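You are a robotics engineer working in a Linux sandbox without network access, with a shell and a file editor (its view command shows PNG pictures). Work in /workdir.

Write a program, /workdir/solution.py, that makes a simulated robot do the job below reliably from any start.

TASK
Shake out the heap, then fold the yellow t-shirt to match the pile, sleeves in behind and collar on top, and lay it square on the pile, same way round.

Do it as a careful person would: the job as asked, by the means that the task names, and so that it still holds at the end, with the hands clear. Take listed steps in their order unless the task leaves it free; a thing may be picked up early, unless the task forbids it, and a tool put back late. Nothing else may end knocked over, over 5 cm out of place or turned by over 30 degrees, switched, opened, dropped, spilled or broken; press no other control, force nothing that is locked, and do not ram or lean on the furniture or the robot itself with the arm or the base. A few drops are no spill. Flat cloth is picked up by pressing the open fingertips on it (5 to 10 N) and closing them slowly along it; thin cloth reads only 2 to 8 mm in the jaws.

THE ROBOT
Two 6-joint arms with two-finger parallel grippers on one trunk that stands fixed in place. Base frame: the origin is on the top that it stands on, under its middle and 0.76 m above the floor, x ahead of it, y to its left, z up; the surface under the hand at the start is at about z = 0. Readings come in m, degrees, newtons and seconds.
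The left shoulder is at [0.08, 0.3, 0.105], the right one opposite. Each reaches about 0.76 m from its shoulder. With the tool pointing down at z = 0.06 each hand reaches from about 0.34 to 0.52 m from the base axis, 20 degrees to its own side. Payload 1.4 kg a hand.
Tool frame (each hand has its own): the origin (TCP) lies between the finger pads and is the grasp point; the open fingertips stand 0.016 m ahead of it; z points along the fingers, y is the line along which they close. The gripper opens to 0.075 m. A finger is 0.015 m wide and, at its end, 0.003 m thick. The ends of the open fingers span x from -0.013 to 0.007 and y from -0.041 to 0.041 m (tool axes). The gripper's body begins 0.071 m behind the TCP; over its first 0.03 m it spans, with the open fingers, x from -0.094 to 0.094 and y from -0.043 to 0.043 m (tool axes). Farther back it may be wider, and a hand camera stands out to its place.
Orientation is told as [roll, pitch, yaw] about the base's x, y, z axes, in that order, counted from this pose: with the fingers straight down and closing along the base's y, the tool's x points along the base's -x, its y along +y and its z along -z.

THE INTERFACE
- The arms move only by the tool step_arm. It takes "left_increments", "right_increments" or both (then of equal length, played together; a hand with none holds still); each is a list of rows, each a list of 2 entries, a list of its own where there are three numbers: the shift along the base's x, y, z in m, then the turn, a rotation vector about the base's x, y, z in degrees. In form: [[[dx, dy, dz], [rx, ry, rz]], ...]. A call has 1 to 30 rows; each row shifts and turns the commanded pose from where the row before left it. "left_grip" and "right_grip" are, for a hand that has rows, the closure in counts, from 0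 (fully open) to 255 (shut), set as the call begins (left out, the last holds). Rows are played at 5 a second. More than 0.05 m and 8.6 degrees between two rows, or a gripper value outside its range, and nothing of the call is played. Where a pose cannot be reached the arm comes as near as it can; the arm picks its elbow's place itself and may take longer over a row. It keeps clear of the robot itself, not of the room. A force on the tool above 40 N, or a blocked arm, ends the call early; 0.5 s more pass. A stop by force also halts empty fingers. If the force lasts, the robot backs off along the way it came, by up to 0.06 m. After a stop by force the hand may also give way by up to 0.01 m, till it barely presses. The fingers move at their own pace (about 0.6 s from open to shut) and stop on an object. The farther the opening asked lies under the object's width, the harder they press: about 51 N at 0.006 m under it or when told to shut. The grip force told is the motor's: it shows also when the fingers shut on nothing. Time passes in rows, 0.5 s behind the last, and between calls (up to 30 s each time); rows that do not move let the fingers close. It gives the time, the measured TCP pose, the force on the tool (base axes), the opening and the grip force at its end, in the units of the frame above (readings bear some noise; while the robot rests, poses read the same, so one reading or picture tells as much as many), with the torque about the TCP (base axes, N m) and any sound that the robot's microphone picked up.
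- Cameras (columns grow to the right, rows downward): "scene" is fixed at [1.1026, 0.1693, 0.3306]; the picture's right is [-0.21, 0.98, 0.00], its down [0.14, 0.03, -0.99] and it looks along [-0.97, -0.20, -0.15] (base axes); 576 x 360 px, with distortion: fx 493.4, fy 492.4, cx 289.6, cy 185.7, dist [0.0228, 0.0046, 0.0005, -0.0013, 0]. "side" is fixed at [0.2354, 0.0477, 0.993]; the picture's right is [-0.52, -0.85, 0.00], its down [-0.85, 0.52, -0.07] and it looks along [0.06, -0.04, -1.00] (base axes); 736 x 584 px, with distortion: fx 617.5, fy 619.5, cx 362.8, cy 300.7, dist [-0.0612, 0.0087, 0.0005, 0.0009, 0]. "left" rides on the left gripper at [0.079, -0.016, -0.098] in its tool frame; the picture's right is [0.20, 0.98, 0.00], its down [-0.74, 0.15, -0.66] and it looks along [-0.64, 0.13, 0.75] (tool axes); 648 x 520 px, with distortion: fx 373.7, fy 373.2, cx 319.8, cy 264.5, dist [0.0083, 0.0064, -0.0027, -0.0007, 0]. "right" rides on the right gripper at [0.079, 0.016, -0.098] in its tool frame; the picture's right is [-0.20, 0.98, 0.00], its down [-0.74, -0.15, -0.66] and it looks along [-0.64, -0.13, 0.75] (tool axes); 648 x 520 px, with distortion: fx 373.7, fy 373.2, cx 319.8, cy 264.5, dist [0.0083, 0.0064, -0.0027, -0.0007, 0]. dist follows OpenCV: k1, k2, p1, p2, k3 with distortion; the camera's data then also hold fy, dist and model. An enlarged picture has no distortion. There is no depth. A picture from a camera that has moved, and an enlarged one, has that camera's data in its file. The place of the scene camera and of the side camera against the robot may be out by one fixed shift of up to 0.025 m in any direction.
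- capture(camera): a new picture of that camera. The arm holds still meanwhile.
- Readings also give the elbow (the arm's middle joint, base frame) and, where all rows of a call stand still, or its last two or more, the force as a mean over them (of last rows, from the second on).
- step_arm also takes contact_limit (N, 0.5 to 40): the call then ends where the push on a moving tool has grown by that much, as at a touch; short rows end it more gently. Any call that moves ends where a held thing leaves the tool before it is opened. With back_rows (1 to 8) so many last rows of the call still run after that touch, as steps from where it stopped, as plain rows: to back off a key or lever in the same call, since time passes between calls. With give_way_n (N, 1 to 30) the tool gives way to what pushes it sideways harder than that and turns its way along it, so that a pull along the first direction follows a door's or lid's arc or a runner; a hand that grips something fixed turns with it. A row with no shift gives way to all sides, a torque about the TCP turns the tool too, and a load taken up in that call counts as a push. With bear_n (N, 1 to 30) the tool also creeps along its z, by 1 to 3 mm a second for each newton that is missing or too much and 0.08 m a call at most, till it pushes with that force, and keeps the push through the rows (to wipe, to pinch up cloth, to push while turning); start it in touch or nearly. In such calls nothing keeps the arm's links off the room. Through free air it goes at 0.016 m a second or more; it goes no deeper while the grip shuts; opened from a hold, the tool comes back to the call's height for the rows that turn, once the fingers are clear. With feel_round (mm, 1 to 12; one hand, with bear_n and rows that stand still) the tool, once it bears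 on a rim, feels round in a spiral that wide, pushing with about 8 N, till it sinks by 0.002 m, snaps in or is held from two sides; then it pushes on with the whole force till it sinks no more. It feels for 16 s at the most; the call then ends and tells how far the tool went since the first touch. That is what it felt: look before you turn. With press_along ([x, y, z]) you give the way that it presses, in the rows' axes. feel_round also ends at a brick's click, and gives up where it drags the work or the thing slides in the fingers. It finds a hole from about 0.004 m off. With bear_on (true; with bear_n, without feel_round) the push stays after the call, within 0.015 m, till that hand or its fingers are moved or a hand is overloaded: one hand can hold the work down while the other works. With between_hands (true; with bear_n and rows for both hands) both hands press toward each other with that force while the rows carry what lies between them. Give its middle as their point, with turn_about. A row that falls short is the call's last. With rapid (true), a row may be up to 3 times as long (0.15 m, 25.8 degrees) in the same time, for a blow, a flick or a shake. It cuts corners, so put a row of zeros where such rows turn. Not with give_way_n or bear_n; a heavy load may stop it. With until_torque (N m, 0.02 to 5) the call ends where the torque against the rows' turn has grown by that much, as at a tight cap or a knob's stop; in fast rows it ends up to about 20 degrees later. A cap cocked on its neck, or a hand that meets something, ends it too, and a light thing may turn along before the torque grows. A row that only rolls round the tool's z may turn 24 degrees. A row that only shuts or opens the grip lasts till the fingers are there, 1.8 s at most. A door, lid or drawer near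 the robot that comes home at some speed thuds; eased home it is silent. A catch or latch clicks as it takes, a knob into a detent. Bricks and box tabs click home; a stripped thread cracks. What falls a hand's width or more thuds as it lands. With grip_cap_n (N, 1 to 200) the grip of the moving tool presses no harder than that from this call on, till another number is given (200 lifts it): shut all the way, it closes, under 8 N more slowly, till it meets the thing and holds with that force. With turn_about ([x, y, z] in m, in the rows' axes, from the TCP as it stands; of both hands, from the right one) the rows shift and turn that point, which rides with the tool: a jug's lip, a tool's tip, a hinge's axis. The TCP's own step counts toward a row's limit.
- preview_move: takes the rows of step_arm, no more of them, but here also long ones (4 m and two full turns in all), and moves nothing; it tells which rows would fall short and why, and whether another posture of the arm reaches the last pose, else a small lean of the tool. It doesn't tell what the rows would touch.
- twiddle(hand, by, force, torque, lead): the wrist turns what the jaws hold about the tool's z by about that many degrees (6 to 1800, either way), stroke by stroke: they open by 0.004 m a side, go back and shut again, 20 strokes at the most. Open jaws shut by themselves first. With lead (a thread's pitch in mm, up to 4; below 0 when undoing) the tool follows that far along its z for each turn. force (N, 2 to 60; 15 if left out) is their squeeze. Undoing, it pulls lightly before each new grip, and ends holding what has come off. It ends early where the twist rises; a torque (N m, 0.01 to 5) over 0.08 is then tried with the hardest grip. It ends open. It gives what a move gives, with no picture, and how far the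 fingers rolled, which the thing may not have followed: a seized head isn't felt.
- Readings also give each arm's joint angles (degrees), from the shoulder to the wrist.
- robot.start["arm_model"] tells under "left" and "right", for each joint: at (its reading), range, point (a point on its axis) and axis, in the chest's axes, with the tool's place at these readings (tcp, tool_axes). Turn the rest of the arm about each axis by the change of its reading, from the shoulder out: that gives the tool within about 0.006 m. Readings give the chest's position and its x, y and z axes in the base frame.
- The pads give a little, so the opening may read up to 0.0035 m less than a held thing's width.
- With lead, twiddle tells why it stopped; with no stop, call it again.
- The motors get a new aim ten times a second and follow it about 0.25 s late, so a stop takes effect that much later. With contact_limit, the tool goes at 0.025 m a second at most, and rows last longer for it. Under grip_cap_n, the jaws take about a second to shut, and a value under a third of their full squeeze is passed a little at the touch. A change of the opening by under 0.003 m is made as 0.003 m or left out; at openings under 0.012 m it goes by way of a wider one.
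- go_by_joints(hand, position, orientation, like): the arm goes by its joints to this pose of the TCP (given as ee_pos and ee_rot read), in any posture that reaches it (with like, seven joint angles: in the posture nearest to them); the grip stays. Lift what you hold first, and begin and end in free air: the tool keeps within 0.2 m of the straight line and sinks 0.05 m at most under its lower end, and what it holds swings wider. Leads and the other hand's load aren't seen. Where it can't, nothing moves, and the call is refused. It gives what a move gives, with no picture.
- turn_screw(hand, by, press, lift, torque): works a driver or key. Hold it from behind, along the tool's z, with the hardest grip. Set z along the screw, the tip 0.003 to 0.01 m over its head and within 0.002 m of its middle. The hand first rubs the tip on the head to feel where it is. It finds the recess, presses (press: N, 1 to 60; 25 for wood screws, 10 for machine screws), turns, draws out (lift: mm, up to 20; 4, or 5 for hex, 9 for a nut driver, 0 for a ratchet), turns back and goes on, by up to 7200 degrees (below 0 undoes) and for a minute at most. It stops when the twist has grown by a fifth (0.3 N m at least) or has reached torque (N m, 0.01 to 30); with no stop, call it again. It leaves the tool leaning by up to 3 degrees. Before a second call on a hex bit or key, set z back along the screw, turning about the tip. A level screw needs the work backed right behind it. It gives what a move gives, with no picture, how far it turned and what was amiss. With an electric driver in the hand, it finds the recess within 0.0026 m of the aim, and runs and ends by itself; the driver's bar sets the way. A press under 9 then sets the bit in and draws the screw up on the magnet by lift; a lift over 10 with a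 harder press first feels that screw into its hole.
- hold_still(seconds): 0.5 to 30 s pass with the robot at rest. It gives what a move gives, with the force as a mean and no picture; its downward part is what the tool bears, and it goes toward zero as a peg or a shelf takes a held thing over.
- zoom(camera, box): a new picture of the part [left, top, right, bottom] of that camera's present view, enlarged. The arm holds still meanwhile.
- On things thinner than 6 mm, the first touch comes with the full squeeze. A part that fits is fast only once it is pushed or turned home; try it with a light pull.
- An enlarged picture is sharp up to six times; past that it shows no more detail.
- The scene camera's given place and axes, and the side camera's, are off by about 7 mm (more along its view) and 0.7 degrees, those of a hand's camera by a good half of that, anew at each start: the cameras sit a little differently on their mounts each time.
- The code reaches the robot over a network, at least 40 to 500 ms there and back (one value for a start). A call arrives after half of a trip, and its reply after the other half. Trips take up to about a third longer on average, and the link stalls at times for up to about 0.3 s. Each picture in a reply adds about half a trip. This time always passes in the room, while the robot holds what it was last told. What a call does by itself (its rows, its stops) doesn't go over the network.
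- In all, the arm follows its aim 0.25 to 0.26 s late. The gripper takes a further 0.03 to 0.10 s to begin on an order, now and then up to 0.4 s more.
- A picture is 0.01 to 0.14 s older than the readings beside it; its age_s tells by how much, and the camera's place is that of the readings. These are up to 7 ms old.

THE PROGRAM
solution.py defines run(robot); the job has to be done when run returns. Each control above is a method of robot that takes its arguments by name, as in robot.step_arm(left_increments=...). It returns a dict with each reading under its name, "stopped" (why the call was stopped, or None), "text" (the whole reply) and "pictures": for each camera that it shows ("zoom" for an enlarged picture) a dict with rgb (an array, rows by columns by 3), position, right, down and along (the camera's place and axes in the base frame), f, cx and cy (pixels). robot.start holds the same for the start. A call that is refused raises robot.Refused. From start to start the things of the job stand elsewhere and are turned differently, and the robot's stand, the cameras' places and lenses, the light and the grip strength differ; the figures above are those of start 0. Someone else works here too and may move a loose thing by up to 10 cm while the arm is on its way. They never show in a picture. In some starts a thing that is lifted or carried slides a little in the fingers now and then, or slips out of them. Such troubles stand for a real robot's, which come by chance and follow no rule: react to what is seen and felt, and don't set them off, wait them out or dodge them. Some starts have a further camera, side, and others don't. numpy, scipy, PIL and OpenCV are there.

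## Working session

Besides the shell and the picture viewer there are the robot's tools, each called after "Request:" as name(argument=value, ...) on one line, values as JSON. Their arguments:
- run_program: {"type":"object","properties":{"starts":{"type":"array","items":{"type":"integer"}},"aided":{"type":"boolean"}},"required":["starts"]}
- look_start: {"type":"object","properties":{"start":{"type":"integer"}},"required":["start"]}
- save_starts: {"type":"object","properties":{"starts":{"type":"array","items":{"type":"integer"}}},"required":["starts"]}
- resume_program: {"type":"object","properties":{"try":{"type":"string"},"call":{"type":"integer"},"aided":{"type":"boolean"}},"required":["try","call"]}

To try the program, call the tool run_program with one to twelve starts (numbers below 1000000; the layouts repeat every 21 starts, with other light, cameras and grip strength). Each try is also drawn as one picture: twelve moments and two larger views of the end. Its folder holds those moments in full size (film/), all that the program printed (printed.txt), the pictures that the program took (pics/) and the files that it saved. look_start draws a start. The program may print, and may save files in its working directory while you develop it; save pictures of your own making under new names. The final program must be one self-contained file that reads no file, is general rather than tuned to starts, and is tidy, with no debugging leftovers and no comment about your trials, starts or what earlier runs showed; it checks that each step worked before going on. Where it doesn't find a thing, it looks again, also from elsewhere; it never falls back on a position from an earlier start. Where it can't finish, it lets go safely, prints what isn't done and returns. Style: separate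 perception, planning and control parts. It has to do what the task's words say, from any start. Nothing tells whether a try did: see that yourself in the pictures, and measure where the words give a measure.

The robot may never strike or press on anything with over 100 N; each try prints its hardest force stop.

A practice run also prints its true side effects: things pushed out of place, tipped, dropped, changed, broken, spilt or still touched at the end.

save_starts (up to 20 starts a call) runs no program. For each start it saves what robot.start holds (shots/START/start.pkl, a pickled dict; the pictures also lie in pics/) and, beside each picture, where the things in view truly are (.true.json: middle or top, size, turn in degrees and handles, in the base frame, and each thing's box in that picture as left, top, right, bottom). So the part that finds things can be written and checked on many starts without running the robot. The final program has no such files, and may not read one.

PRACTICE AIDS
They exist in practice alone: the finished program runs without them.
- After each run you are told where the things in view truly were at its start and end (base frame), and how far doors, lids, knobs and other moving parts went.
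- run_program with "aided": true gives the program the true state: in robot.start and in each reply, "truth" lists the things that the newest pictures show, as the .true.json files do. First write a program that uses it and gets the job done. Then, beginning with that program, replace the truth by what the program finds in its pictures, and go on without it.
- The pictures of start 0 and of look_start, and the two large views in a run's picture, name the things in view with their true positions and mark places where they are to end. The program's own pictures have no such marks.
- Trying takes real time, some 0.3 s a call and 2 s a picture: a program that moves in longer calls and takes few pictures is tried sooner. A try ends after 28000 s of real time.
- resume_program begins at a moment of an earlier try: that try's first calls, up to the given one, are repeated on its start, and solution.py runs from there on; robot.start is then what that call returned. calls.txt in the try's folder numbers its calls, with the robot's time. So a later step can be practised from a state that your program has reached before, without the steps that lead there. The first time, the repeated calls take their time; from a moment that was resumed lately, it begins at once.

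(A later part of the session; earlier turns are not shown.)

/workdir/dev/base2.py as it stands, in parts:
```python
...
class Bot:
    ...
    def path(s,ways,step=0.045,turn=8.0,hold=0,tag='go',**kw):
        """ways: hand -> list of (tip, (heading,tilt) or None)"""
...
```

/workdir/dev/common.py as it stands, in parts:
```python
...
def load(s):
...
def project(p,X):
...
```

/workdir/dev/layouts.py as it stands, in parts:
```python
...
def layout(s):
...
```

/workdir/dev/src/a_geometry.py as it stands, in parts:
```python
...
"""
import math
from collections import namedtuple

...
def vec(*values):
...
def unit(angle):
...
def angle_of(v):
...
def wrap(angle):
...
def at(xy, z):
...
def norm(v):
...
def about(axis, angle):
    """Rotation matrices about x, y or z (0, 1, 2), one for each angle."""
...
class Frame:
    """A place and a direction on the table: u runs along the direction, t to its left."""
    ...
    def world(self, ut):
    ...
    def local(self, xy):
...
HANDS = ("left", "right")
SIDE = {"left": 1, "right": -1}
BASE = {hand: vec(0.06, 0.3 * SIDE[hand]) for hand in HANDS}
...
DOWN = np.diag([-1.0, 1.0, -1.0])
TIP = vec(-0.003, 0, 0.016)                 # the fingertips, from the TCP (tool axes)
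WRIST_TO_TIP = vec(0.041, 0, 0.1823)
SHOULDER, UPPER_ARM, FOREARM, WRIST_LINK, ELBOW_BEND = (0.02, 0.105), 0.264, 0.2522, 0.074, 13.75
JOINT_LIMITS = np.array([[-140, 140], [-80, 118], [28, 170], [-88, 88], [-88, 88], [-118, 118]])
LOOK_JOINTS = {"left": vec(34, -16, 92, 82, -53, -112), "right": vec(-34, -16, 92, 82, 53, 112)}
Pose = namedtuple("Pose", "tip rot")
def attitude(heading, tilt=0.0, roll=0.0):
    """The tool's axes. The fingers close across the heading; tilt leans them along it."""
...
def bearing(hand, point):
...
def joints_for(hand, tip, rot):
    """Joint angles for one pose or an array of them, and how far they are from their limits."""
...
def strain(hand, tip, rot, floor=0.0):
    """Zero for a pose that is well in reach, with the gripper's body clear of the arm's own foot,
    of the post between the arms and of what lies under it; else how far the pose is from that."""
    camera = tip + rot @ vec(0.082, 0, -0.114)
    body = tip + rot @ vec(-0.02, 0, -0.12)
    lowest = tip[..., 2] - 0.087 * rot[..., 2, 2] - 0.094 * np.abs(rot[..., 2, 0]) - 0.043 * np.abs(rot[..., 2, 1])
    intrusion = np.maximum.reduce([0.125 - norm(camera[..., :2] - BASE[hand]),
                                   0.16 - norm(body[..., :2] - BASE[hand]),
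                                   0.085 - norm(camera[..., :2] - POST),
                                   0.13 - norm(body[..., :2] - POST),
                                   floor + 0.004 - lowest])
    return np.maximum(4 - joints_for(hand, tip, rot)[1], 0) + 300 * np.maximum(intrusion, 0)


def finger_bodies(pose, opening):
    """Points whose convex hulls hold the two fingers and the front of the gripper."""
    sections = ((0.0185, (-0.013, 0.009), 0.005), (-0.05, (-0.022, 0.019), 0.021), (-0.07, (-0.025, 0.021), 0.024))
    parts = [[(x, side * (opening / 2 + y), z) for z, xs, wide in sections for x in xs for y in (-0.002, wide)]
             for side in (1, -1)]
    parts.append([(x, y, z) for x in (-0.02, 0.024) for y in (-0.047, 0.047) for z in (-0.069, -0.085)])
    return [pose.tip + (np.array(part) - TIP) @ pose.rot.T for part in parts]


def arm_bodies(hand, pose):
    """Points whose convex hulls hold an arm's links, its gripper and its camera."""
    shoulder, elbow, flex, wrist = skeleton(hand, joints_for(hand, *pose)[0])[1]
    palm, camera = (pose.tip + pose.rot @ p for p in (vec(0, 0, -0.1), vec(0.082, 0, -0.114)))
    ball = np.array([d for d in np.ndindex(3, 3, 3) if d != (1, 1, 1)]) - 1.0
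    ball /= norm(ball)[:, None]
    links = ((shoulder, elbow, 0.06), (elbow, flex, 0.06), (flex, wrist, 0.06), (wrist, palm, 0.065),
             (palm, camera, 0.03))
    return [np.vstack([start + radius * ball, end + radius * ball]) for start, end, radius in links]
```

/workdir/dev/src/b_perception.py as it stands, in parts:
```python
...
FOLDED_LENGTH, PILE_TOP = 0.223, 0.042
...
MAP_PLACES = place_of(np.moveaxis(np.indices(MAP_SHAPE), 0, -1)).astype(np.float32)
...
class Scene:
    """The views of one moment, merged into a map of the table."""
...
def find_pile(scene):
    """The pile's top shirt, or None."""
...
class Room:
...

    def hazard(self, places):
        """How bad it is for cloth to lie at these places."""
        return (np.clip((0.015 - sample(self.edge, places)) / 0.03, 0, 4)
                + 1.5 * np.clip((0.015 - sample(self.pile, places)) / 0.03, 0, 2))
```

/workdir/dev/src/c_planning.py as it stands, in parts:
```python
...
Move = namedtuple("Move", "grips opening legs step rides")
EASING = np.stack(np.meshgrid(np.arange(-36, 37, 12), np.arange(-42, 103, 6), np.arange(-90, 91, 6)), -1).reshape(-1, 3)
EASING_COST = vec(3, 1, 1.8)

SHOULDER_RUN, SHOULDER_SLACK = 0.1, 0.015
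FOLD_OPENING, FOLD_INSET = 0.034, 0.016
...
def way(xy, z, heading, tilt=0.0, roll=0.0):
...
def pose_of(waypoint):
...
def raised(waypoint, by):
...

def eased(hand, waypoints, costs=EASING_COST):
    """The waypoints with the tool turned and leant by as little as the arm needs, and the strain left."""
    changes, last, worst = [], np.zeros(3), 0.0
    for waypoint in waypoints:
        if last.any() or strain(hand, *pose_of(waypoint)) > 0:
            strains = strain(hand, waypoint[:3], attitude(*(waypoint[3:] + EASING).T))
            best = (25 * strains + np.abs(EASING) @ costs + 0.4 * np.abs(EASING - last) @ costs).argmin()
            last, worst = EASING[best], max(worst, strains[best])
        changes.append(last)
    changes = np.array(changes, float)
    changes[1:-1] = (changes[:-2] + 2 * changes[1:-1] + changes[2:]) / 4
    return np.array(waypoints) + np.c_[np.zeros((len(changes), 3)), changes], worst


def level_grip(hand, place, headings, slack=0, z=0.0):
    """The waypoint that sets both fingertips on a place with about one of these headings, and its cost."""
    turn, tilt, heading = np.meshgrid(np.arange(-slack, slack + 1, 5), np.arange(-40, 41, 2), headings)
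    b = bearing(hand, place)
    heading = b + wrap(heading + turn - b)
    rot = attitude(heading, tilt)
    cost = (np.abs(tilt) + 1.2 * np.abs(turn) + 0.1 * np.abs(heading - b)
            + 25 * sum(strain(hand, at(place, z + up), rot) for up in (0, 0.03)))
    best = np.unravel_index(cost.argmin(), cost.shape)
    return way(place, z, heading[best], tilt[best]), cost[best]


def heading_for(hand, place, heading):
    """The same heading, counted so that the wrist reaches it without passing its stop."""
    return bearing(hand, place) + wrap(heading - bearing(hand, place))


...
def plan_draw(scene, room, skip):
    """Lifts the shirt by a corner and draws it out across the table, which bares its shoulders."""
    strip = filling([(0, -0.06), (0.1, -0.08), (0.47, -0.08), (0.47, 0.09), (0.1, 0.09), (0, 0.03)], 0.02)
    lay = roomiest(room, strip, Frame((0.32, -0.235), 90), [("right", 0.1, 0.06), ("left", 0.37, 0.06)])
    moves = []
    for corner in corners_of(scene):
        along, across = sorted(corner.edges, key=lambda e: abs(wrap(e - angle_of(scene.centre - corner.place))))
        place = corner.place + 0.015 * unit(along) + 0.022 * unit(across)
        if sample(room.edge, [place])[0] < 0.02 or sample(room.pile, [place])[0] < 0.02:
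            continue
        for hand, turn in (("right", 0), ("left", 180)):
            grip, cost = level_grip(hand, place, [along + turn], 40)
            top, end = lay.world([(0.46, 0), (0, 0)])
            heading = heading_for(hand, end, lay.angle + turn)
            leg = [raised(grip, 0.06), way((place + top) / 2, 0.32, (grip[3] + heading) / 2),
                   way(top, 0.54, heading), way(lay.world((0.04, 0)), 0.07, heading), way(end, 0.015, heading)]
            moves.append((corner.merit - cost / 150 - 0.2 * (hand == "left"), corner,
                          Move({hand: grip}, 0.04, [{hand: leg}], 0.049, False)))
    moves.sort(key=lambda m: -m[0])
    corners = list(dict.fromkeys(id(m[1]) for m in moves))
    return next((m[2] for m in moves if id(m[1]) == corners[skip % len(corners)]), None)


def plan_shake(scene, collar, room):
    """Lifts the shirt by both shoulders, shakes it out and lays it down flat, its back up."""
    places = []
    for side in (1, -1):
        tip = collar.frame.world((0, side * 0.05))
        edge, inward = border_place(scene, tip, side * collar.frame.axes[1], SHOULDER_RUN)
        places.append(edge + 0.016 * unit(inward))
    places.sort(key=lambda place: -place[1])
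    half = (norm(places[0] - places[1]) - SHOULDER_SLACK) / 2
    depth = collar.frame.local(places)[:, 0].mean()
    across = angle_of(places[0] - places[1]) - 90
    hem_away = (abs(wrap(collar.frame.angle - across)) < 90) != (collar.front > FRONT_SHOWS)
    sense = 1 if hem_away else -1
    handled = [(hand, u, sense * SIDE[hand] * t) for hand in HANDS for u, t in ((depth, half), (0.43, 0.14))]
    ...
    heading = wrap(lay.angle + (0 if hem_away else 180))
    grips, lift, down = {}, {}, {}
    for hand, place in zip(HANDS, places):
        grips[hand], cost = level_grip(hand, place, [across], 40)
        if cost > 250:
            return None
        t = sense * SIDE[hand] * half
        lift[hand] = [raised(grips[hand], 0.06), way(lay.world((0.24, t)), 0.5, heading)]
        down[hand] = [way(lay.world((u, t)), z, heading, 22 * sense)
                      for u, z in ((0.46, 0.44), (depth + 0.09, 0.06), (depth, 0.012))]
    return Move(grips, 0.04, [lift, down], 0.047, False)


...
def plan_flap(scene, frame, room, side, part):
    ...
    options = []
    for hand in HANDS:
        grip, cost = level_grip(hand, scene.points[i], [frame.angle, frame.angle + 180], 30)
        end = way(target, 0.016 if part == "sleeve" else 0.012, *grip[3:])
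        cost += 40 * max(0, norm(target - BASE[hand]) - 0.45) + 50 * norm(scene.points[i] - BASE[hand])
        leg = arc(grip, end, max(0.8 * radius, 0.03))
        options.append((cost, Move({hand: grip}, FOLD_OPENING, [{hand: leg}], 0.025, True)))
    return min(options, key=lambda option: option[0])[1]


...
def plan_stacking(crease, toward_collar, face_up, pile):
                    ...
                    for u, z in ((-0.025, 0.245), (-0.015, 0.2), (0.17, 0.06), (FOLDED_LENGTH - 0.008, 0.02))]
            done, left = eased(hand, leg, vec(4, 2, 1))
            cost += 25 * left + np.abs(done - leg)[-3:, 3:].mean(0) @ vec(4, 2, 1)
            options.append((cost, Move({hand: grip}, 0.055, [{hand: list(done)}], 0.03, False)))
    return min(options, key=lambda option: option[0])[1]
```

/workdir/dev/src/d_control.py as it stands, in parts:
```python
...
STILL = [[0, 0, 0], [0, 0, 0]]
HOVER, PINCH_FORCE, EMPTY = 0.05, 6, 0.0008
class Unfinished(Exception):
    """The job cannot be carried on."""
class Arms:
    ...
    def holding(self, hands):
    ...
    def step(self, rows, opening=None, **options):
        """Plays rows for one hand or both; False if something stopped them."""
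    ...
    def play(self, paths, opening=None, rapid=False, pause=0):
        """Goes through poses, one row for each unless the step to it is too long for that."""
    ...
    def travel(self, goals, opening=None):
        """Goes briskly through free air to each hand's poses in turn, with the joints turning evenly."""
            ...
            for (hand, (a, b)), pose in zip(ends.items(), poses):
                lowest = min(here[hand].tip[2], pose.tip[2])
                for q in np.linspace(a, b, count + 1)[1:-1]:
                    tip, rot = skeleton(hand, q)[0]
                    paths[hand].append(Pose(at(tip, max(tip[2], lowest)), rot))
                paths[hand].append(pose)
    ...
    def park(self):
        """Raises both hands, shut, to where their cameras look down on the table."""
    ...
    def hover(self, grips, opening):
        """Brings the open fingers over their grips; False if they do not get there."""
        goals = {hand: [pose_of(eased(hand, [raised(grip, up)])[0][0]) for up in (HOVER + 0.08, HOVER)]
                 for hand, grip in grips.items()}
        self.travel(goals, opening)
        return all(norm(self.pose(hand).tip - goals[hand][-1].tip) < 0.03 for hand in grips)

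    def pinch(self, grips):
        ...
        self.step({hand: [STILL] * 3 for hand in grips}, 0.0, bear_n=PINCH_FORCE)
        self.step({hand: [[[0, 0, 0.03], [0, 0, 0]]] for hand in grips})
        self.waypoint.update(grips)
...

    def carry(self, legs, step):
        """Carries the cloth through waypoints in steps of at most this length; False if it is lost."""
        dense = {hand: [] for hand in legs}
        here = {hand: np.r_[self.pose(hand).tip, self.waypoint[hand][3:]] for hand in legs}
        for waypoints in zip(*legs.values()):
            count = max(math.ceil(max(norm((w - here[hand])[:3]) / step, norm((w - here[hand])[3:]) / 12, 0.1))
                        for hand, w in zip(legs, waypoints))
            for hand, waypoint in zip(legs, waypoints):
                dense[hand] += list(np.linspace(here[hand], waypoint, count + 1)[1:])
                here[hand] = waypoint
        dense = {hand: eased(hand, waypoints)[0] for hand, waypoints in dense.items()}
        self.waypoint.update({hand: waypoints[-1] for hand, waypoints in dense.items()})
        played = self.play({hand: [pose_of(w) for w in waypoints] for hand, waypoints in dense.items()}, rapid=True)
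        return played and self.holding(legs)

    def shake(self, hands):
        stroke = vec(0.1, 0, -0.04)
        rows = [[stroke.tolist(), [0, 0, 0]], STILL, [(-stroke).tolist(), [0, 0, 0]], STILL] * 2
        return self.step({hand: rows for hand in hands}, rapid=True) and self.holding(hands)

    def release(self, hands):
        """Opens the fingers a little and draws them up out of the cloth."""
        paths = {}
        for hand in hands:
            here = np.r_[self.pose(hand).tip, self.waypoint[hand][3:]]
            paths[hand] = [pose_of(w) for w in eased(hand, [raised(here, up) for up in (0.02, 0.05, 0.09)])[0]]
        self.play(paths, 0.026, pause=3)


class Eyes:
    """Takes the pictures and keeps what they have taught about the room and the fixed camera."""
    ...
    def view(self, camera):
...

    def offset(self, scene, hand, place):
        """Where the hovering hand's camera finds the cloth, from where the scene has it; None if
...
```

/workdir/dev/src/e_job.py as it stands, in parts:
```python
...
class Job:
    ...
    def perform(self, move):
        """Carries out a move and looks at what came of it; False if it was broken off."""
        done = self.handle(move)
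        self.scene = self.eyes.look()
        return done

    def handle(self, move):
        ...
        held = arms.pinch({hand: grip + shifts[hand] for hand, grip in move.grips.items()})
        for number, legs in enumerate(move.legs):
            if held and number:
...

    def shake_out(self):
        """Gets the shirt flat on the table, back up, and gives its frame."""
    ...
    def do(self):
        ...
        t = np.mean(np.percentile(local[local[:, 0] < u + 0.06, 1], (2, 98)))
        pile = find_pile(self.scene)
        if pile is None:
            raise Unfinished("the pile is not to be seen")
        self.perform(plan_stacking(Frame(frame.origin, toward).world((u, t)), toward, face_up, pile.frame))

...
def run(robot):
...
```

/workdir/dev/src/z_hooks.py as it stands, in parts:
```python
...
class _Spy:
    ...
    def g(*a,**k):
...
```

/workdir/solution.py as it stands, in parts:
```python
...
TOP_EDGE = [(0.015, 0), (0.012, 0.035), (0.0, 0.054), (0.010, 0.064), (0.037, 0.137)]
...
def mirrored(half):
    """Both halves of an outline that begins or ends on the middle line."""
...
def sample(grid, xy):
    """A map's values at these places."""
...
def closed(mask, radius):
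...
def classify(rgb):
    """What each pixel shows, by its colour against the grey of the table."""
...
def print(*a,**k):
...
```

```bash
cd /workdir/dev; python3 - <<'E'
p='src/a_geometry.py'; s=open(p).read()
s=s.replace("[28, 170]","[24, 170]")
s=s.replace('''def finger_bodies''','''def leant(hand, tip, rot):
    """The pose, with the tool leant toward or away from the arm's foot by as little as it needs."""
    if joints_for(hand, tip, rot)[1] >= 4:
        return Pose(tip, rot)
    b = bearing(hand, tip)
    leans = np.arange(-40, 141.0)
    rots = about(2, b) @ about(1, -leans) @ about(2, -b) @ rot
    return Pose(tip, rots[(np.minimum(joints_for(hand, tip, rots)[1], 4) - 0.01 * np.abs(leans)).argmax()])


def highest(hand, place, wished):
    """The wished height, or as much of it as the arm reaches over that place."""
    out = norm(place - BASE[hand]) - SHOULDER[0]
    return min(wished, SHOULDER[1] + math.sqrt(max(FULL_REACH ** 2 - (out + 0.02) ** 2, 0.0)))


def finger_bodies''')
s=s.replace("JOINT_LIMITS =","FULL_REACH = 0.71\nJOINT_LIMITS =",1)
open(p,'w').write(s)

p='src/c_planning.py'; s=open(p).read()
a=s.index("def eased("); b=s.index("def level_grip")
s=s[:a]+'''def eased(hand, waypoint, costs, floor=0.0):
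    """The waypoint with heading, tilt and roll changed as cheaply as the arm allows, and that cost."""
    cost = 25 * strain(hand, waypoint[:3], attitude(*(waypoint[3:] + EASING).T), floor) + np.abs(EASING) @ costs
    return waypoint + np.r_[0, 0, 0, EASING[cost.argmin()]], cost.min()


'''+s[b:]
s=s.replace("EASING_COST = vec(3, 1, 1.8)\n","")
s=s.replace('''            top, end = lay.world([(0.46, 0), (0, 0)])
            heading = heading_for(hand, end, lay.angle + turn)
            leg = [raised(grip, 0.06), way((place + top) / 2, 0.32, (grip[3] + heading) / 2),
                   way(top, 0.54, heading), way(lay.world((0.04, 0)), 0.07, heading), way(end, 0.015, heading)]
''','''            middle, top, end = lay.world([(0.3, 0), (0.46, 0), (0, 0)])
            heading = heading_for(hand, end, lay.angle + turn)
            leg = [raised(grip, 0.06), way((place + middle) / 2, 0.3, (grip[3] + heading) / 2),
                   way(middle, highest(hand, middle, 0.55), heading), way(top, highest(hand, top, 0.5), heading),
                   way(lay.world((0.05, 0)), 0.07, heading), way(end, 0.015, heading)]
''')
s=s.replace("sample(room.pile, [place])[0] < 0.02","sample(room.pile, [place])[0] < 0.035")
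s=s.replace('''        lift[hand] = [raised(grips[hand], 0.06), way(lay.world((0.24, t)), 0.5, heading)]
        down[hand] = [way(lay.world((u, t)), z, heading, 22 * sense)
                      for u, z in ((0.46, 0.44), (depth + 0.09, 0.06), (depth, 0.012))]
''','''        lift[hand] = [raised(grips[hand], 0.06), way(lay.world((0.22, t)), 0.48, heading, 84)]
        down[hand] = [way(lay.world((0.45, t)), 0.43, heading, 78)]
        down[hand] += [eased(hand, way(lay.world((u, t)), z, heading, 22 * sense), vec(3, 1, 2))[0]
                       for u, z in ((depth + 0.09, 0.06), (depth, 0.012))]
''')
s=s.replace('''            done, left = eased(hand, leg, vec(4, 2, 1))
            cost += 25 * left + np.abs(done - leg)[-3:, 3:].mean(0) @ vec(4, 2, 1)
            options.append((cost, Move({hand: grip}, 0.055, [{hand: list(done)}], 0.03, False)))
''','''            leg, costs = zip(*(eased(hand, w, vec(4, 2, 1.2)) for w in leg))
            options.append((cost + np.mean(costs), Move({hand: grip}, 0.055, [{hand: list(leg)}], 0.03, False)))
''')
open(p,'w').write(s)

p='src/d_control.py'; s=open(p).read()
s=s.replace('''                lowest = min(here[hand].tip[2], pose.tip[2])''','''                lowest = min(here[hand].tip[2], pose.tip[2], 0.13)''')
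s=s.replace("paths[hand].append(Pose(at(tip, max(tip[2], lowest)), rot))","paths[hand].append(leant(hand, at(tip, max(tip[2], lowest)), rot))")
s=s.replace("goals = {hand: [pose_of(eased(hand, [raised(grip, up)])[0][0]) for up in (HOVER + 0.08, HOVER)]","goals = {hand: [leant(hand, *pose_of(raised(grip, up))) for up in (HOVER + 0.08, HOVER)]")
a=s.index("    def carry("); b=s.index("    def shake(")
s=s[:a]+'''    def carry(self, legs, step):
        """Carries the cloth through waypoints in steps of at most this length, for as long as either
        hand has it; False if a hand loses it or does not arrive."""
        paths = {hand: [] for hand in legs}
        here = {hand: np.r_[self.pose(hand).tip, self.waypoint[hand][3:]] for hand in legs}
        for waypoints in zip(*legs.values()):
            count = max(math.ceil(max(norm((w - here[hand])[:3]) / step, norm((w - here[hand])[3:]) / 8, 0.1))
                        for hand, w in zip(legs, waypoints))
            for hand, waypoint in zip(legs, waypoints):
                paths[hand] += [leant(hand, *pose_of(w)) for w in np.linspace(here[hand], waypoint, count + 1)[1:]]
                here[hand] = waypoint
        self.waypoint.update(here)
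        for _ in range(3):
            self.play(paths)
            if self.arrived({hand: path[-1] for hand, path in paths.items()}, 0.02):
                return self.holding(legs)
            if not any(self.holding([hand]) for hand in legs):
                break
            gaps = sum(norm([pose.tip for pose in path] - self.pose(hand).tip) for hand, path in paths.items())
            paths = {hand: path[gaps.argmin():] for hand, path in paths.items()}
        return False

    def arrived(self, poses, within):
        return all(norm(self.pose(hand).tip - pose.tip) < within for hand, pose in poses.items())

'''+s[b:]
s=s.replace("return all(norm(self.pose(hand).tip - goals[hand][-1].tip) < 0.03 for hand in grips)","return self.arrived({hand: poses[-1] for hand, poses in goals.items()}, 0.03)")
a=s.index("    def release("); b=s.index("class Eyes")
s=s[:a]+'''    def release(self, hands):
        """Opens the fingers a little and draws them up out of the cloth."""
        paths = {hand: [leant(hand, self.pose(hand).tip + vec(0, 0, up), self.pose(hand).rot)
                        for up in (0.02, 0.05, 0.09)] for hand in hands}
        self.play(paths, 0.026, pause=3)


'''+s[b:]
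s=s.replace("self.step({hand: [[[0, 0, 0.03], [0, 0, 0]]] for hand in grips})","self.step({hand: [[[0, 0, 0.025], [0, 0, 0]]] for hand in grips})")
open(p,'w').write(s)

p='src/e_job.py'; s=open(p).read()
a=s.index("        for number, legs in enumerate"); b=s.index("    def shake_out")
s=s[:a]+'''        done = held
        for number, legs in enumerate(move.legs if held else []):
            if number and done:
                done = arms.shake(hands)
            if any(arms.holding([hand]) for hand in hands):
                done &= arms.carry({hand: [w + move.rides * shifts[hand] for w in leg] for hand, leg in legs.items()},
                                   move.step)
        arms.release(hands)
        return done

'''+s[b:]
open(p,'w').write(s)
E
cat > fake3.py <<'E'
"""stand-in: kinematic arms (every row checked) and a drawn cloth.  fake3.py STARTS [noside] [K=V ...]"""
import sys,os,importlib.util,numpy as np,cv2
sys.path.insert(0,'/workdir/dev')
from common import *
from layouts import layout
A=np.array
def module():
    sp=importlib.util.spec_from_file_location('sol','/workdir/solution.py'); m=importlib.util.module_from_spec(sp); sp.loader.exec_module(m); return m
m=module(); RES=0.0015; ORG=A([-0.3,-0.9]); SH=(900,1200)
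def px(p): return np.round(((A(p)-ORG)/RES)[...,::-1]*16).astype(np.int32)
def fill(im,p,c): cv2.fillPoly(im,[px(p)],c,cv2.LINE_8,4)
def line(im,p,c,w=2): cv2.polylines(im,[px(p)],False,c,w,cv2.LINE_AA,4)
YEL=(185,140,35,255); DARK=(160,120,30,255); an=np.radians(np.linspace(-80,80,30))
FRONT=np.c_[0.06*np.cos(an),0.062*np.sin(an)]; SEAM=m.mirrored(m.TOP_EDGE[:3])+(0.012,0)
def move(im,F0,F1,flip=1):
    src=A([[0,0],[0.1,0],[0,0.1]]); M=cv2.getAffineTransform(np.float32(px(F0.world(src))/16),np.float32(px(F1.world(src*(flip,1)))/16))
    return cv2.warpAffine(im,M,SH[::-1],flags=cv2.INTER_NEAREST)
GRID=np.moveaxis(np.indices(SH),0,-1)*RES+ORG
class F:
    class Refused(Exception): pass
    def __init__(s,n,side=True):
        s.start=load(n); s.st=dict(s.start,text='',stopped=None); s.bad=[]; s.path=None; s.z=0.004; s.acts=[]
        if not side: s.start['pictures'].pop('side')
        tp,T=layout(n%21); s.bg=np.zeros(SH+(4,),np.uint8); s.bg[:]=(150,125,95,255); fill(s.bg,tp,(160,162,168,255))
        b=T.get('folded blue t-shirt') or dict(centre=[0.75,0.02],yaw=169); s.pf=m.Frame(m.Frame(b['centre'][:2],b['yaw']-90).world((-0.1115,0)),b['yaw']-90)
        s.pile=np.zeros_like(s.bg); fill(s.pile,s.pf.world(m.FOLDED_OUTLINE),(70,115,160,255)); line(s.pile,s.pf.world(FRONT),(58,98,138,255),5)
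        p=load(n)['pictures']['side']; uv=project(p,np.dstack([GRID,np.full(SH,0.004)])).astype(np.float32)
        ye=(cv2.remap(m.classify(p['rgb']),uv[...,0],uv[...,1],cv2.INTER_NEAREST)==m.SHIRT)&(m.norm(GRID-T['yellow t-shirt']['centre'][:2])<0.17)
        s.cloth=np.zeros_like(s.bg); s.cloth[m.closed(ye,3)]=YEL
    def pose(s,h,st=None):
        st=st or s.st; R=m.Rotation.from_euler('xyz',st[h+'_ee_rot'],degrees=True).as_matrix()@m.DOWN; return A(st[h+'_ee_pos'])+R@m.TIP,R
    def preview_move(s,**k): return {'text':'every row is in reach'}
    def step_arm(s,**k):
        f=3 if k.get('rapid') else 1; st=dict(s.st); lens=set(); notes=[]; hands=[h for h in m.HANDS if h+'_increments' in k]
        if s.path and any(k.get(h+'_grip',255)<250 for h in hands): s.act(s.path); s.path=None
        for h in hands:
            rows=k[h+'_increments']; assert 1<=len(rows)<=30; lens.add(len(rows))
            p=A(st[h+'_ee_pos']); R=s.pose(h)[1]; q0=m.joints_for(h,p+R@m.TIP,R)[0]
            if 'bear_n' in k and h+'_grip' not in k: p=p+R[:,2]*0.009
            for i,(d,w) in enumerate(rows):
                assert np.linalg.norm(d)<=0.05*f and np.linalg.norm(w)<=8.6*f,(d,w)
                p=p+d; R=m.Rotation.from_rotvec(w,degrees=True).as_matrix()@R; tip=p+R@m.TIP; q,mg=m.joints_for(h,tip,R)
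                crowd=m.strain(h,tip,R)-max(4-mg,0)
                if mg<-1.5 or np.abs(q-q0).max()>24*min(f,1.7) or crowd>4: notes.append('%s row %d %s margin %.0f jump %.0f crowd %.0f'%(h[0],i,tip.round(2),mg,np.abs(q-q0).max(),crowd))
                q0=q
                if s.path is not None and h in s.path: s.path[h].append(tip)
            st[h+'_ee_pos']=p.round(4).tolist(); st[h+'_ee_rot']=m.Rotation.from_matrix(R@m.DOWN.T).as_euler('xyz',degrees=True).round(2).tolist()
            if h+'_grip' in k: st[h+'_grip_width']=round(max(0.004*('bear_n' in k),0.075*(1-k[h+'_grip']/255)),4)
        if 'bear_n' in k and any(k.get(h+'_grip')==255 for h in hands): s.path={h:[s.pose(h,st)[0]] for h in hands}
        assert len(lens)==1
        st['time_s']+=lens.pop()*0.2+0.8; st['text']=' '.join(notes[:1]+notes[1:][-1:]); s.st=st
        if notes: s.bad.append((len(s.acts),len(notes),notes[len(notes)//2]))
        return st
    def act(s,path):
        P=np.mean([A(v) for v in path.values()],0); top=P[:,2].max(); a,b=P[0,:2],P[-1,:2]; back=m.angle_of(P[-6,:2]-b) if len(P)>6 else 0
        if top>0.42 and len(path)==1:
            s.acts.append('draw'); G=m.Frame(m.Frame(b,back).world((0.215,0.085)),back-90); s.cloth[:]=0
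            fill(s.cloth,G.world(m.mirrored(m.TOP_EDGE+[(0.09,0.23),(0.16,0.2),(0.16,0)])),YEL); line(s.cloth,G.world(SEAM),DARK)
        elif top>0.42:
            s.acts.append('shake'); G=m.Frame(m.Frame(b,back).world((-0.05,0)),back); s.cloth[:]=0; fill(s.cloth,G.world(m.SHIRT_OUTLINE),YEL); line(s.cloth,G.world(SEAM),DARK); s.G=G
        elif P[-1,2]>0.05:
            s.acts.append('stack'); s.cloth[:]=0; G=m.Frame(m.Frame(b,back).world((0.215,0)),back+180); s.z=0.066
            fill(s.cloth,G.world(m.FOLDED_OUTLINE),YEL); line(s.cloth,G.world(FRONT),DARK,5); s.acts.append(str((s.pf.local(G.origin).round(3).tolist(),round(m.wrap(G.angle-s.pf.angle)))))
        else:
            s.acts.append('fold'); G=m.Frame((a+b)/2-0.008*m.unit(m.angle_of(a-b)),m.angle_of(a-b)); L=G.local(GRID); sel=L[...,0]>0
            if m.norm(a-b)<0.25 or abs(m.wrap(2*(G.angle-s.G.angle)))>90: sel&=np.abs(L[...,1])<0.17
            part=s.cloth*sel[...,None]; s.cloth[sel]=0; part=move(part.astype(np.uint8),G,G,-1); s.cloth[part[...,3]>0]=part[part[...,3]>0]
    def capture(s,camera):
        if camera in m.HANDS:
            sg=m.SIDE[camera]; R=s.pose(camera)[1]; ax=A([[0.20*sg,0.98,0],[-0.74,0.15*sg,-0.66],[-0.64,0.13*sg,0.75]]); U,_,V=np.linalg.svd(ax); ax=U@V@R.T
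            p=dict(position=A(s.st[camera+'_ee_pos'])+R@[0.079,-0.016*sg,-0.098],right=ax[0],down=ax[1],along=ax[2],f=373.7,cx=320,cy=264); size=(648,520)
        else: p=dict(s.start['pictures'][camera],dist=None); p['fy']=p['f']; size=p['rgb'].shape[1::-1]
        X,Y=np.meshgrid(np.arange(size[0]),np.arange(size[1])); d=np.dstack([(X-p['cx'])/p['f'],(Y-p['cy'])/p['f'],np.ones(X.shape)])@A([p['right'],p['down'],p['along']])
        out=np.zeros(size[::-1]+(3,),np.uint8); out[:]=(150,125,95)
        for z,layer in sorted([(0,s.bg),(0.038,s.pile),(s.z,s.cloth)],key=lambda l:l[0]):
            W=A(p['position'])+d*((z-p['position'][2])/np.minimum(d[...,2:],-0.01)); uv=((W[...,:2]+((0.008,-0.005) if camera=='side' else 0)-ORG)/RES).astype(np.float32)
            im=cv2.remap(layer,uv[...,1],uv[...,0],cv2.INTER_NEAREST); out[im[...,3]>0]=im[im[...,3]>0][:,:3]
        p['rgb']=out; return dict(s.st,pictures={camera:p})
if __name__=='__main__':
    for n in eval('['+sys.argv[1]+']'):
        d=f'/workdir/runs/fk_start{n}'; os.system(f'rm -rf {d}; mkdir -p {d}'); os.chdir(d); m=module(); f=F(n,'noside' not in sys.argv)
        for kv in sys.argv[2:]:
            if '=' in kv: setattr(m,kv.split('=')[0],eval(kv.split('=')[1])); m.VARIANTS={}
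        m.run(f); log=open('log.txt').read()
        print(n,'t=%.0f'%f.st['time_s'],' '.join(f.acts),[l for l in log.split('\n') if 'Not done' in l or 'Error' in l])
        for b in f.bad[:4]: print('      ',b)
E
python3 build.py; time python3 fake3.py "*range(21)"
```

```text
0 t=159 draw shake fold fold fold fold fold stack ([-0.0, 0.0], 0) []
       (4, 3, 'r row 6 [ 0.19 -0.24  0.13] margin 4 jump 15 crowd 17')
1 t=163 draw shake fold fold fold fold fold stack ([0.001, 0.001], 0) []
       (1, 6, 'r row 16 [ 0.27 -0.17  0.43] margin -16 jump 13 crowd 0')
       (1, 6, 'r row 4 [ 0.37 -0.17  0.44] margin 14 jump 170 crowd 0')
       (1, 4, 'r row 2 [ 0.32 -0.19  0.47] margin 4 jump 94 crowd 0')
       (4, 10, 'l row 13 [ 0.21 -0.01  0.08] margin -9 jump 5 crowd 0')
2 t=153 draw shake fold fold fold fold fold stack ([0.0, -0.001], 0) []
       (9, 5, 'l row 4 [0.23 0.25 0.18] margin 5 jump 15 crowd 17')
3 t=156 draw shake fold fold fold fold fold stack ([0.0, 0.001], 0) ['Not done: the yellow t-shirt is not to be seen']
       (4, 3, 'r row 6 [ 0.19 -0.24  0.13] margin 4 jump 15 crowd 18')
       (7, 10, 'r row 22 [ 0.25 -0.24  0.3 ] margin 5 jump 12 crowd 8')
4 t=154 draw shake fold fold fold fold fold stack ([-0.001, -0.001], 0) []
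       (9, 3, 'l row 1 [0.23 0.21 0.17] margin 5 jump 15 crowd 9')
5 t=154 draw shake fold fold fold fold fold stack ([-0.001, 0.0], 0) []
       (9, 1, 'l row 6 [0.2  0.27 0.15] margin 4 jump 6 crowd 7')
       (9, 5, 'l row 2 [0.21 0.23 0.18] margin 5 jump 14 crowd 22')
6 t=155 draw shake fold fold fold fold fold stack ([-0.0, 0.0], 0) []
       (9, 2, 'l row 6 [0.2  0.28 0.15] margin 4 jump 6 crowd 11')
       (9, 6, 'l row 3 [0.21 0.24 0.18] margin 5 jump 15 crowd 24')
7 t=157 draw shake fold fold fold fold fold stack ([0.001, 0.001], 0) []
       (4, 3, 'r row 6 [ 0.19 -0.24  0.13] margin 4 jump 15 crowd 17')
8 t=157 draw shake fold fold fold fold fold stack ([0.0, 0.001], 0) ['Not done: the yellow t-shirt is not to be seen']
9 t=128 draw shake fold fold fold fold fold ['Not done: the pile is not to be seen']
10 t=153 draw shake fold fold fold fold fold stack ([-0.0, 0.0], 0) []
       (9, 2, 'l row 3 [0.25 0.23 0.18] margin 5 jump 14 crowd 8')
11 t=158 draw shake fold fold fold fold fold stack ([-0.0, -0.001], 0) []
12 t=164 draw shake fold fold fold fold fold stack ([0.001, 0.0], 0) []
       (1, 7, 'r row 16 [ 0.27 -0.16  0.42] margin -16 jump 8 crowd 0')
       (1, 6, 'r row 4 [ 0.37 -0.17  0.44] margin 14 jump 170 crowd 0')
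       (1, 4, 'r row 2 [ 0.32 -0.18  0.47] margin 4 jump 94 crowd 0')
       (4, 9, 'l row 14 [ 0.21 -0.01  0.08] margin -9 jump 5 crowd 0')
13 t=163 draw shake fold fold fold fold fold stack ([0.0, 0.001], 0) []
       (1, 7, 'r row 16 [ 0.27 -0.16  0.41] margin -15 jump 34 crowd 0')
       (1, 6, 'r row 4 [ 0.37 -0.17  0.44] margin 14 jump 170 crowd 0')
       (1, 4, 'r row 2 [ 0.32 -0.19  0.47] margin 4 jump 94 crowd 0')
       (4, 10, 'l row 14 [ 0.21 -0.01  0.08] margin -10 jump 5 crowd 0')
14 t=154 draw shake fold fold fold fold fold stack ([-0.001, 0.0], 0) ['Not done: the yellow t-shirt is not to be seen']
       (7, 3, 'l row 10 [ 0.72 -0.11  0.27] margin -17 jump 1 crowd 0')
15 t=154 draw shake fold fold fold fold fold stack ([0.0, 0.0], 0) []
       (9, 2, 'l row 6 [0.22 0.3  0.15] margin 4 jump 6 crowd 9')
       (9, 7, 'l row 3 [0.21 0.26 0.17] margin 5 jump 15 crowd 19')
16 t=156 draw shake fold fold fold fold fold stack ([0.001, 0.001], 0) []Traceback (most recent call last):
  File "/workdir/dev/fake3.py", line 81, in <module>
    d=f'/workdir/runs/fk_start{n}'; os.system(f'rm -rf {d}; mkdir -p {d}'); os.chdir(d); m=module(); f=F(n,'noside' not in sys.argv)
                                                                                                       ~^^^^^^^^^^^^^^^^^^^^^^^^^^^^
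  File "/workdir/dev/fake3.py", line 24, in __init__
    tp,T=layout(n%21); s.bg=np.zeros(SH+(4,),np.uint8); s.bg[:]=(150,125,95,255); fill(s.bg,tp,(160,162,168,255))
                                                                                  ~~~~^^^^^^^^^^^^^^^^^^^^^^^^^^^
  File "/workdir/dev/fake3.py", line 11, in fill
    def fill(im,p,c): cv2.fillPoly(im,[px(p)],c,cv2.LINE_8,4)
                                       ~~^^^
  File "/workdir/dev/fake3.py", line 10, in px
    def px(p): return np.round(((A(p)-ORG)/RES)[...,::-1]*16).astype(np.int32)
                                 ~~~~^~~~
TypeError: unsupported operand type(s) for -: 'NoneType' and 'float'

real	1m39.836s
user	1m40.085s
sys	0m4.878s
```

```bash
cd /workdir/dev; python3 - <<'E'
p='fake3.py'; s=open(p).read()
s=s.replace("tp,T=layout(n%21); s.bg","tp,T=layout(n%21); tp=layout(0)[0]+0.02 if tp is None else tp; s.bg")
s=s.replace("crowd>4","crowd>(4 if tip[2]<0.16 else 14)")
open(p,'w').write(s)

p='src/c_planning.py'; s=open(p).read()
s=s.replace('''def heading_for(''','''def drawn_back(hand, pose, up):
    """The pose raised, and moved away from the arm's foot if it is close to it."""
    out = min(up, 0.1) * np.clip((0.26 - norm(pose.tip[:2] - BASE[hand])) / 0.1, 0, 1)
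    return leant(hand, pose.tip + at(out * unit(bearing(hand, pose.tip)), up), pose.rot)


def strain_along(hand, waypoints):
    return sum(strain(hand, *leant(hand, *pose_of(waypoint))) for waypoint in waypoints)


def viewpoint(hand, target):
    """A pose from which the hand's camera looks as steeply as it can at a point, between the fingers."""
    heading, spin, slant = (g.ravel() for g in np.meshgrid(np.arange(0, 360, 10), np.arange(-180, 180, 15), np.arange(0, 51, 5)))
    rots = about(2, heading) @ about(1, -slant) @ about(2, spin) @ attitude(0, -CAMERA_SLANT)
    sight = rots @ about(1, -CAMERA_SLANT) @ vec(0, 0, 1)
    tips = target - 0.43 * sight - rots @ CAMERA
    q = joints_for(hand, tips, rots)[0]
    cost = (slant + 25 * strain(hand, tips, rots, 0.2) + 0.05 * np.abs(q - LOOK_JOINTS[hand]).sum(1)
            + 1000 * np.maximum(0.22 - tips[:, 2], 0))
    return Pose(tips[cost.argmin()], rots[cost.argmin()]), cost.min()


def heading_for(''')
s=s.replace('''        lift[hand] = [raised(grips[hand], 0.06), way(lay.world((0.22, t)), 0.48, heading, 84)]
        down[hand] = [way(lay.world((0.45, t)), 0.43, heading, 78)]
''','''        lift[hand] = [raised(grips[hand], 0.06), way(lay.world((aloft - 0.04 * sense, t)), 0.25, heading, 35),
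                      way(lay.world((aloft, t)), 0.48, heading, 84)]
        down[hand] = [way(lay.world((0.45 if hem_away else 0.3, t)), 0.43, heading, 78)]
''')
s=s.replace('''    grips, lift, down = {}, {}, {}
''','''    aloft = min(np.arange(0.15, 0.36, 0.01), key=lambda u: abs(
        min(norm(lay.world((u, sense * SIDE[hand] * half)) - BASE[hand]) for hand in HANDS) - 0.37))
    grips, lift, down = {}, {}, {}
''')
s=s.replace('''        options.append((cost, Move({hand: grip}, FOLD_OPENING, [{hand: leg}], 0.025, True)))''','''        options.append((cost + 5 * strain_along(hand, leg), Move({hand: grip}, FOLD_OPENING, [{hand: leg}], 0.025, True)))''')
s=s.replace('''    for hand in HANDS:
        grip, cost = level_grip(hand, scene.points[i], [frame.angle, frame.angle + 180], 30)
''','''    for hand, turn in itertools.product(HANDS, (0, 180)):
        grip, cost = level_grip(hand, scene.points[i], [frame.angle + turn], 30)
''')
open(p,'w').write(s)

p='src/a_geometry.py'; s=open(p).read()
s=s.replace("import math\n","import itertools\nimport math\n")
s=s.replace("WRIST_TO_TIP =","CAMERA, CAMERA_SLANT = vec(0.082, 0, -0.114), 40     # from the fingertips; its lean toward them\nWRIST_TO_TIP =",1)
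s=s.replace("rot @ vec(0.082, 0, -0.114)","rot @ CAMERA").replace("(vec(0, 0, -0.1), vec(0.082, 0, -0.114))","(vec(0, 0, -0.1), CAMERA)")
open(p,'w').write(s)

p='src/d_control.py'; s=open(p).read()
s=s.replace("goals = {hand: [leant(hand, *pose_of(raised(grip, up))) for up in (HOVER + 0.08, HOVER)]","goals = {hand: [drawn_back(hand, pose_of(raised(grip, HOVER)), 0.08), leant(hand, *pose_of(raised(grip, HOVER)))]")
s=s.replace('''        paths = {hand: [leant(hand, self.pose(hand).tip + vec(0, 0, up), self.pose(hand).rot)
                        for up in (0.02, 0.05, 0.09)] for hand in hands}
''','''        paths = {}
        for hand in hands:
            clear = leant(hand, self.pose(hand).tip + vec(0, 0, 0.035), self.pose(hand).rot)
            paths[hand] = [clear] + [drawn_back(hand, clear, up) for up in (0.03, 0.06)]
''')
s=s.replace('''    def offset(self''','''    def find_pile(self, scene):
        """The frame of the pile's top shirt, from a hand's camera over it if the scene does not show it well."""
        pile = find_pile(scene) if len(scene.views) == len(self.fixed) else None
        for attempt in range(3):
            if pile is not None and pile.sure and pile.seen > 0.7 and pile.misfit < 0.005:
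                return pile.frame
            target = self.room.pile_place() if pile is None else pile.frame.world((FOLDED_LENGTH / 2, 0))
            if target is None:
                target = Frame((0.1, 0), (40, -40, 0)[attempt]).world((0.45, 0))
            poses = {hand: viewpoint(hand, at(target, PILE_TOP)) for hand in HANDS}
            hand = min(HANDS, key=lambda hand: poses[hand][1])
            self.arms.park()
            self.arms.travel({hand: [poses[hand][0]]}, 0.075)
            views = [self.view(hand)]
            self.arms.step({hand: [STILL] * 3}, 0.0)
            pile = find_pile(Scene(views + [self.view(hand)], self.shirt_place))
        raise Unfinished("the pile is not to be seen")

    def offset(self''')
open(p,'w').write(s)

p='src/b_perception.py'; s=open(p).read()
s=s.replace('''    def hazard(self''','''    def pile_place(self):
        return MAP_PLACES[self.pile < 0].mean(0) if (self.pile < 0).any() else None

    def hazard(self''')
open(p,'w').write(s)

p='src/e_job.py'; s=open(p).read()
s=s.replace('''        pile = find_pile(self.scene)
        if pile is None:
            raise Unfinished("the pile is not to be seen")
''','''        pile = self.eyes.find_pile(self.scene)
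''').replace("face_up, pile.frame))","face_up, pile))")
s=s.replace('''        done = self.handle(move)
''','''        done = self.handle(move)
        ends = np.mean([leg[-1][:2] for leg in move.legs[-1].values()], 0)
        self.eyes.shirt_place = (self.eyes.shirt_place + ends) / 2
''')
open(p,'w').write(s)
E
python3 build.py; (python3 fake3.py "0,1,2,3,5,6,8,9" > /tmp/f1.txt 2>&1 &  python3 fake3.py "12,14,15,17,18,20" > /tmp/f2.txt 2>&1; python3 fake3.py 4,7 noside >> /tmp/f2.txt 2>&1; wait); cat /tmp/f1.txt /tmp/f2.txt; python3 maps.py fk 1,2,8,17 "slice(1,9)" 200
```

```text
0 t=159 draw shake fold fold fold fold fold stack ([-0.0, 0.0], 0) []
1 t=161 draw shake fold fold fold fold fold stack ([-0.0, -0.0], 0) []
       (1, 4, 'l row 4 [0.58 0.02 0.44] margin -5 jump 20 crowd 0')
       (6, 4, 'r row 26 [ 0.11 -0.05  0.05] margin -18 jump 8 crowd 0')
       (7, 6, 'r row 3 [ 0.1  -0.04  0.06] margin -21 jump 13 crowd 0')
       (7, 5, 'r row 2 [ 0.24 -0.09  0.21] margin -9 jump 15 crowd 0')
2 t=153 draw shake fold fold fold fold fold stack ([0.0, -0.001], 0) []
3 t=157 draw shake fold fold fold fold fold stack ([0.0, 0.001], 0) []
5 t=153 draw shake fold fold fold fold fold stack ([-0.001, 0.0], 0) []
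6 t=155 draw shake fold fold fold fold fold stack ([-0.0, 0.0], 0) []
8 t=158 draw shake fold fold fold fold fold stack ([0.0, 0.001], 0) []
9 t=156 draw shake fold fold fold fold fold stack ([-0.0, -0.0], 0) []
12 t=161 draw shake fold fold fold fold fold stack ([-0.0, 0.0], 0) []
       (1, 4, 'l row 4 [0.58 0.02 0.44] margin -7 jump 21 crowd 0')
       (6, 4, 'r row 26 [ 0.11 -0.05  0.05] margin -18 jump 8 crowd 0')
       (7, 6, 'r row 3 [ 0.1  -0.04  0.06] margin -20 jump 13 crowd 0')
       (7, 5, 'r row 2 [ 0.24 -0.09  0.21] margin -9 jump 15 crowd 0')
14 t=154 draw shake fold fold fold fold fold stack ([-0.001, 0.0], 0) []
       (7, 3, 'l row 10 [ 0.72 -0.11  0.27] margin -17 jump 1 crowd 0')
15 t=154 draw shake fold fold fold fold fold stack ([0.0, 0.0], 0) []
17 t=156 draw shake fold fold fold fold fold stack ([-0.0, -0.0], 0) []
18 t=155 draw shake fold fold fold fold fold stack ([0.001, 0.001], 0) []
20 t=159 draw shake fold fold fold fold fold stack ([0.0, -0.001], 0) []
4 t=173 draw shake fold fold fold fold fold fold stack ([-0.0, 0.0], 0) []
7 t=161 draw shake fold fold fold fold fold stack ([0.0, -0.0], 0) []
(620, 1600, 3)
```

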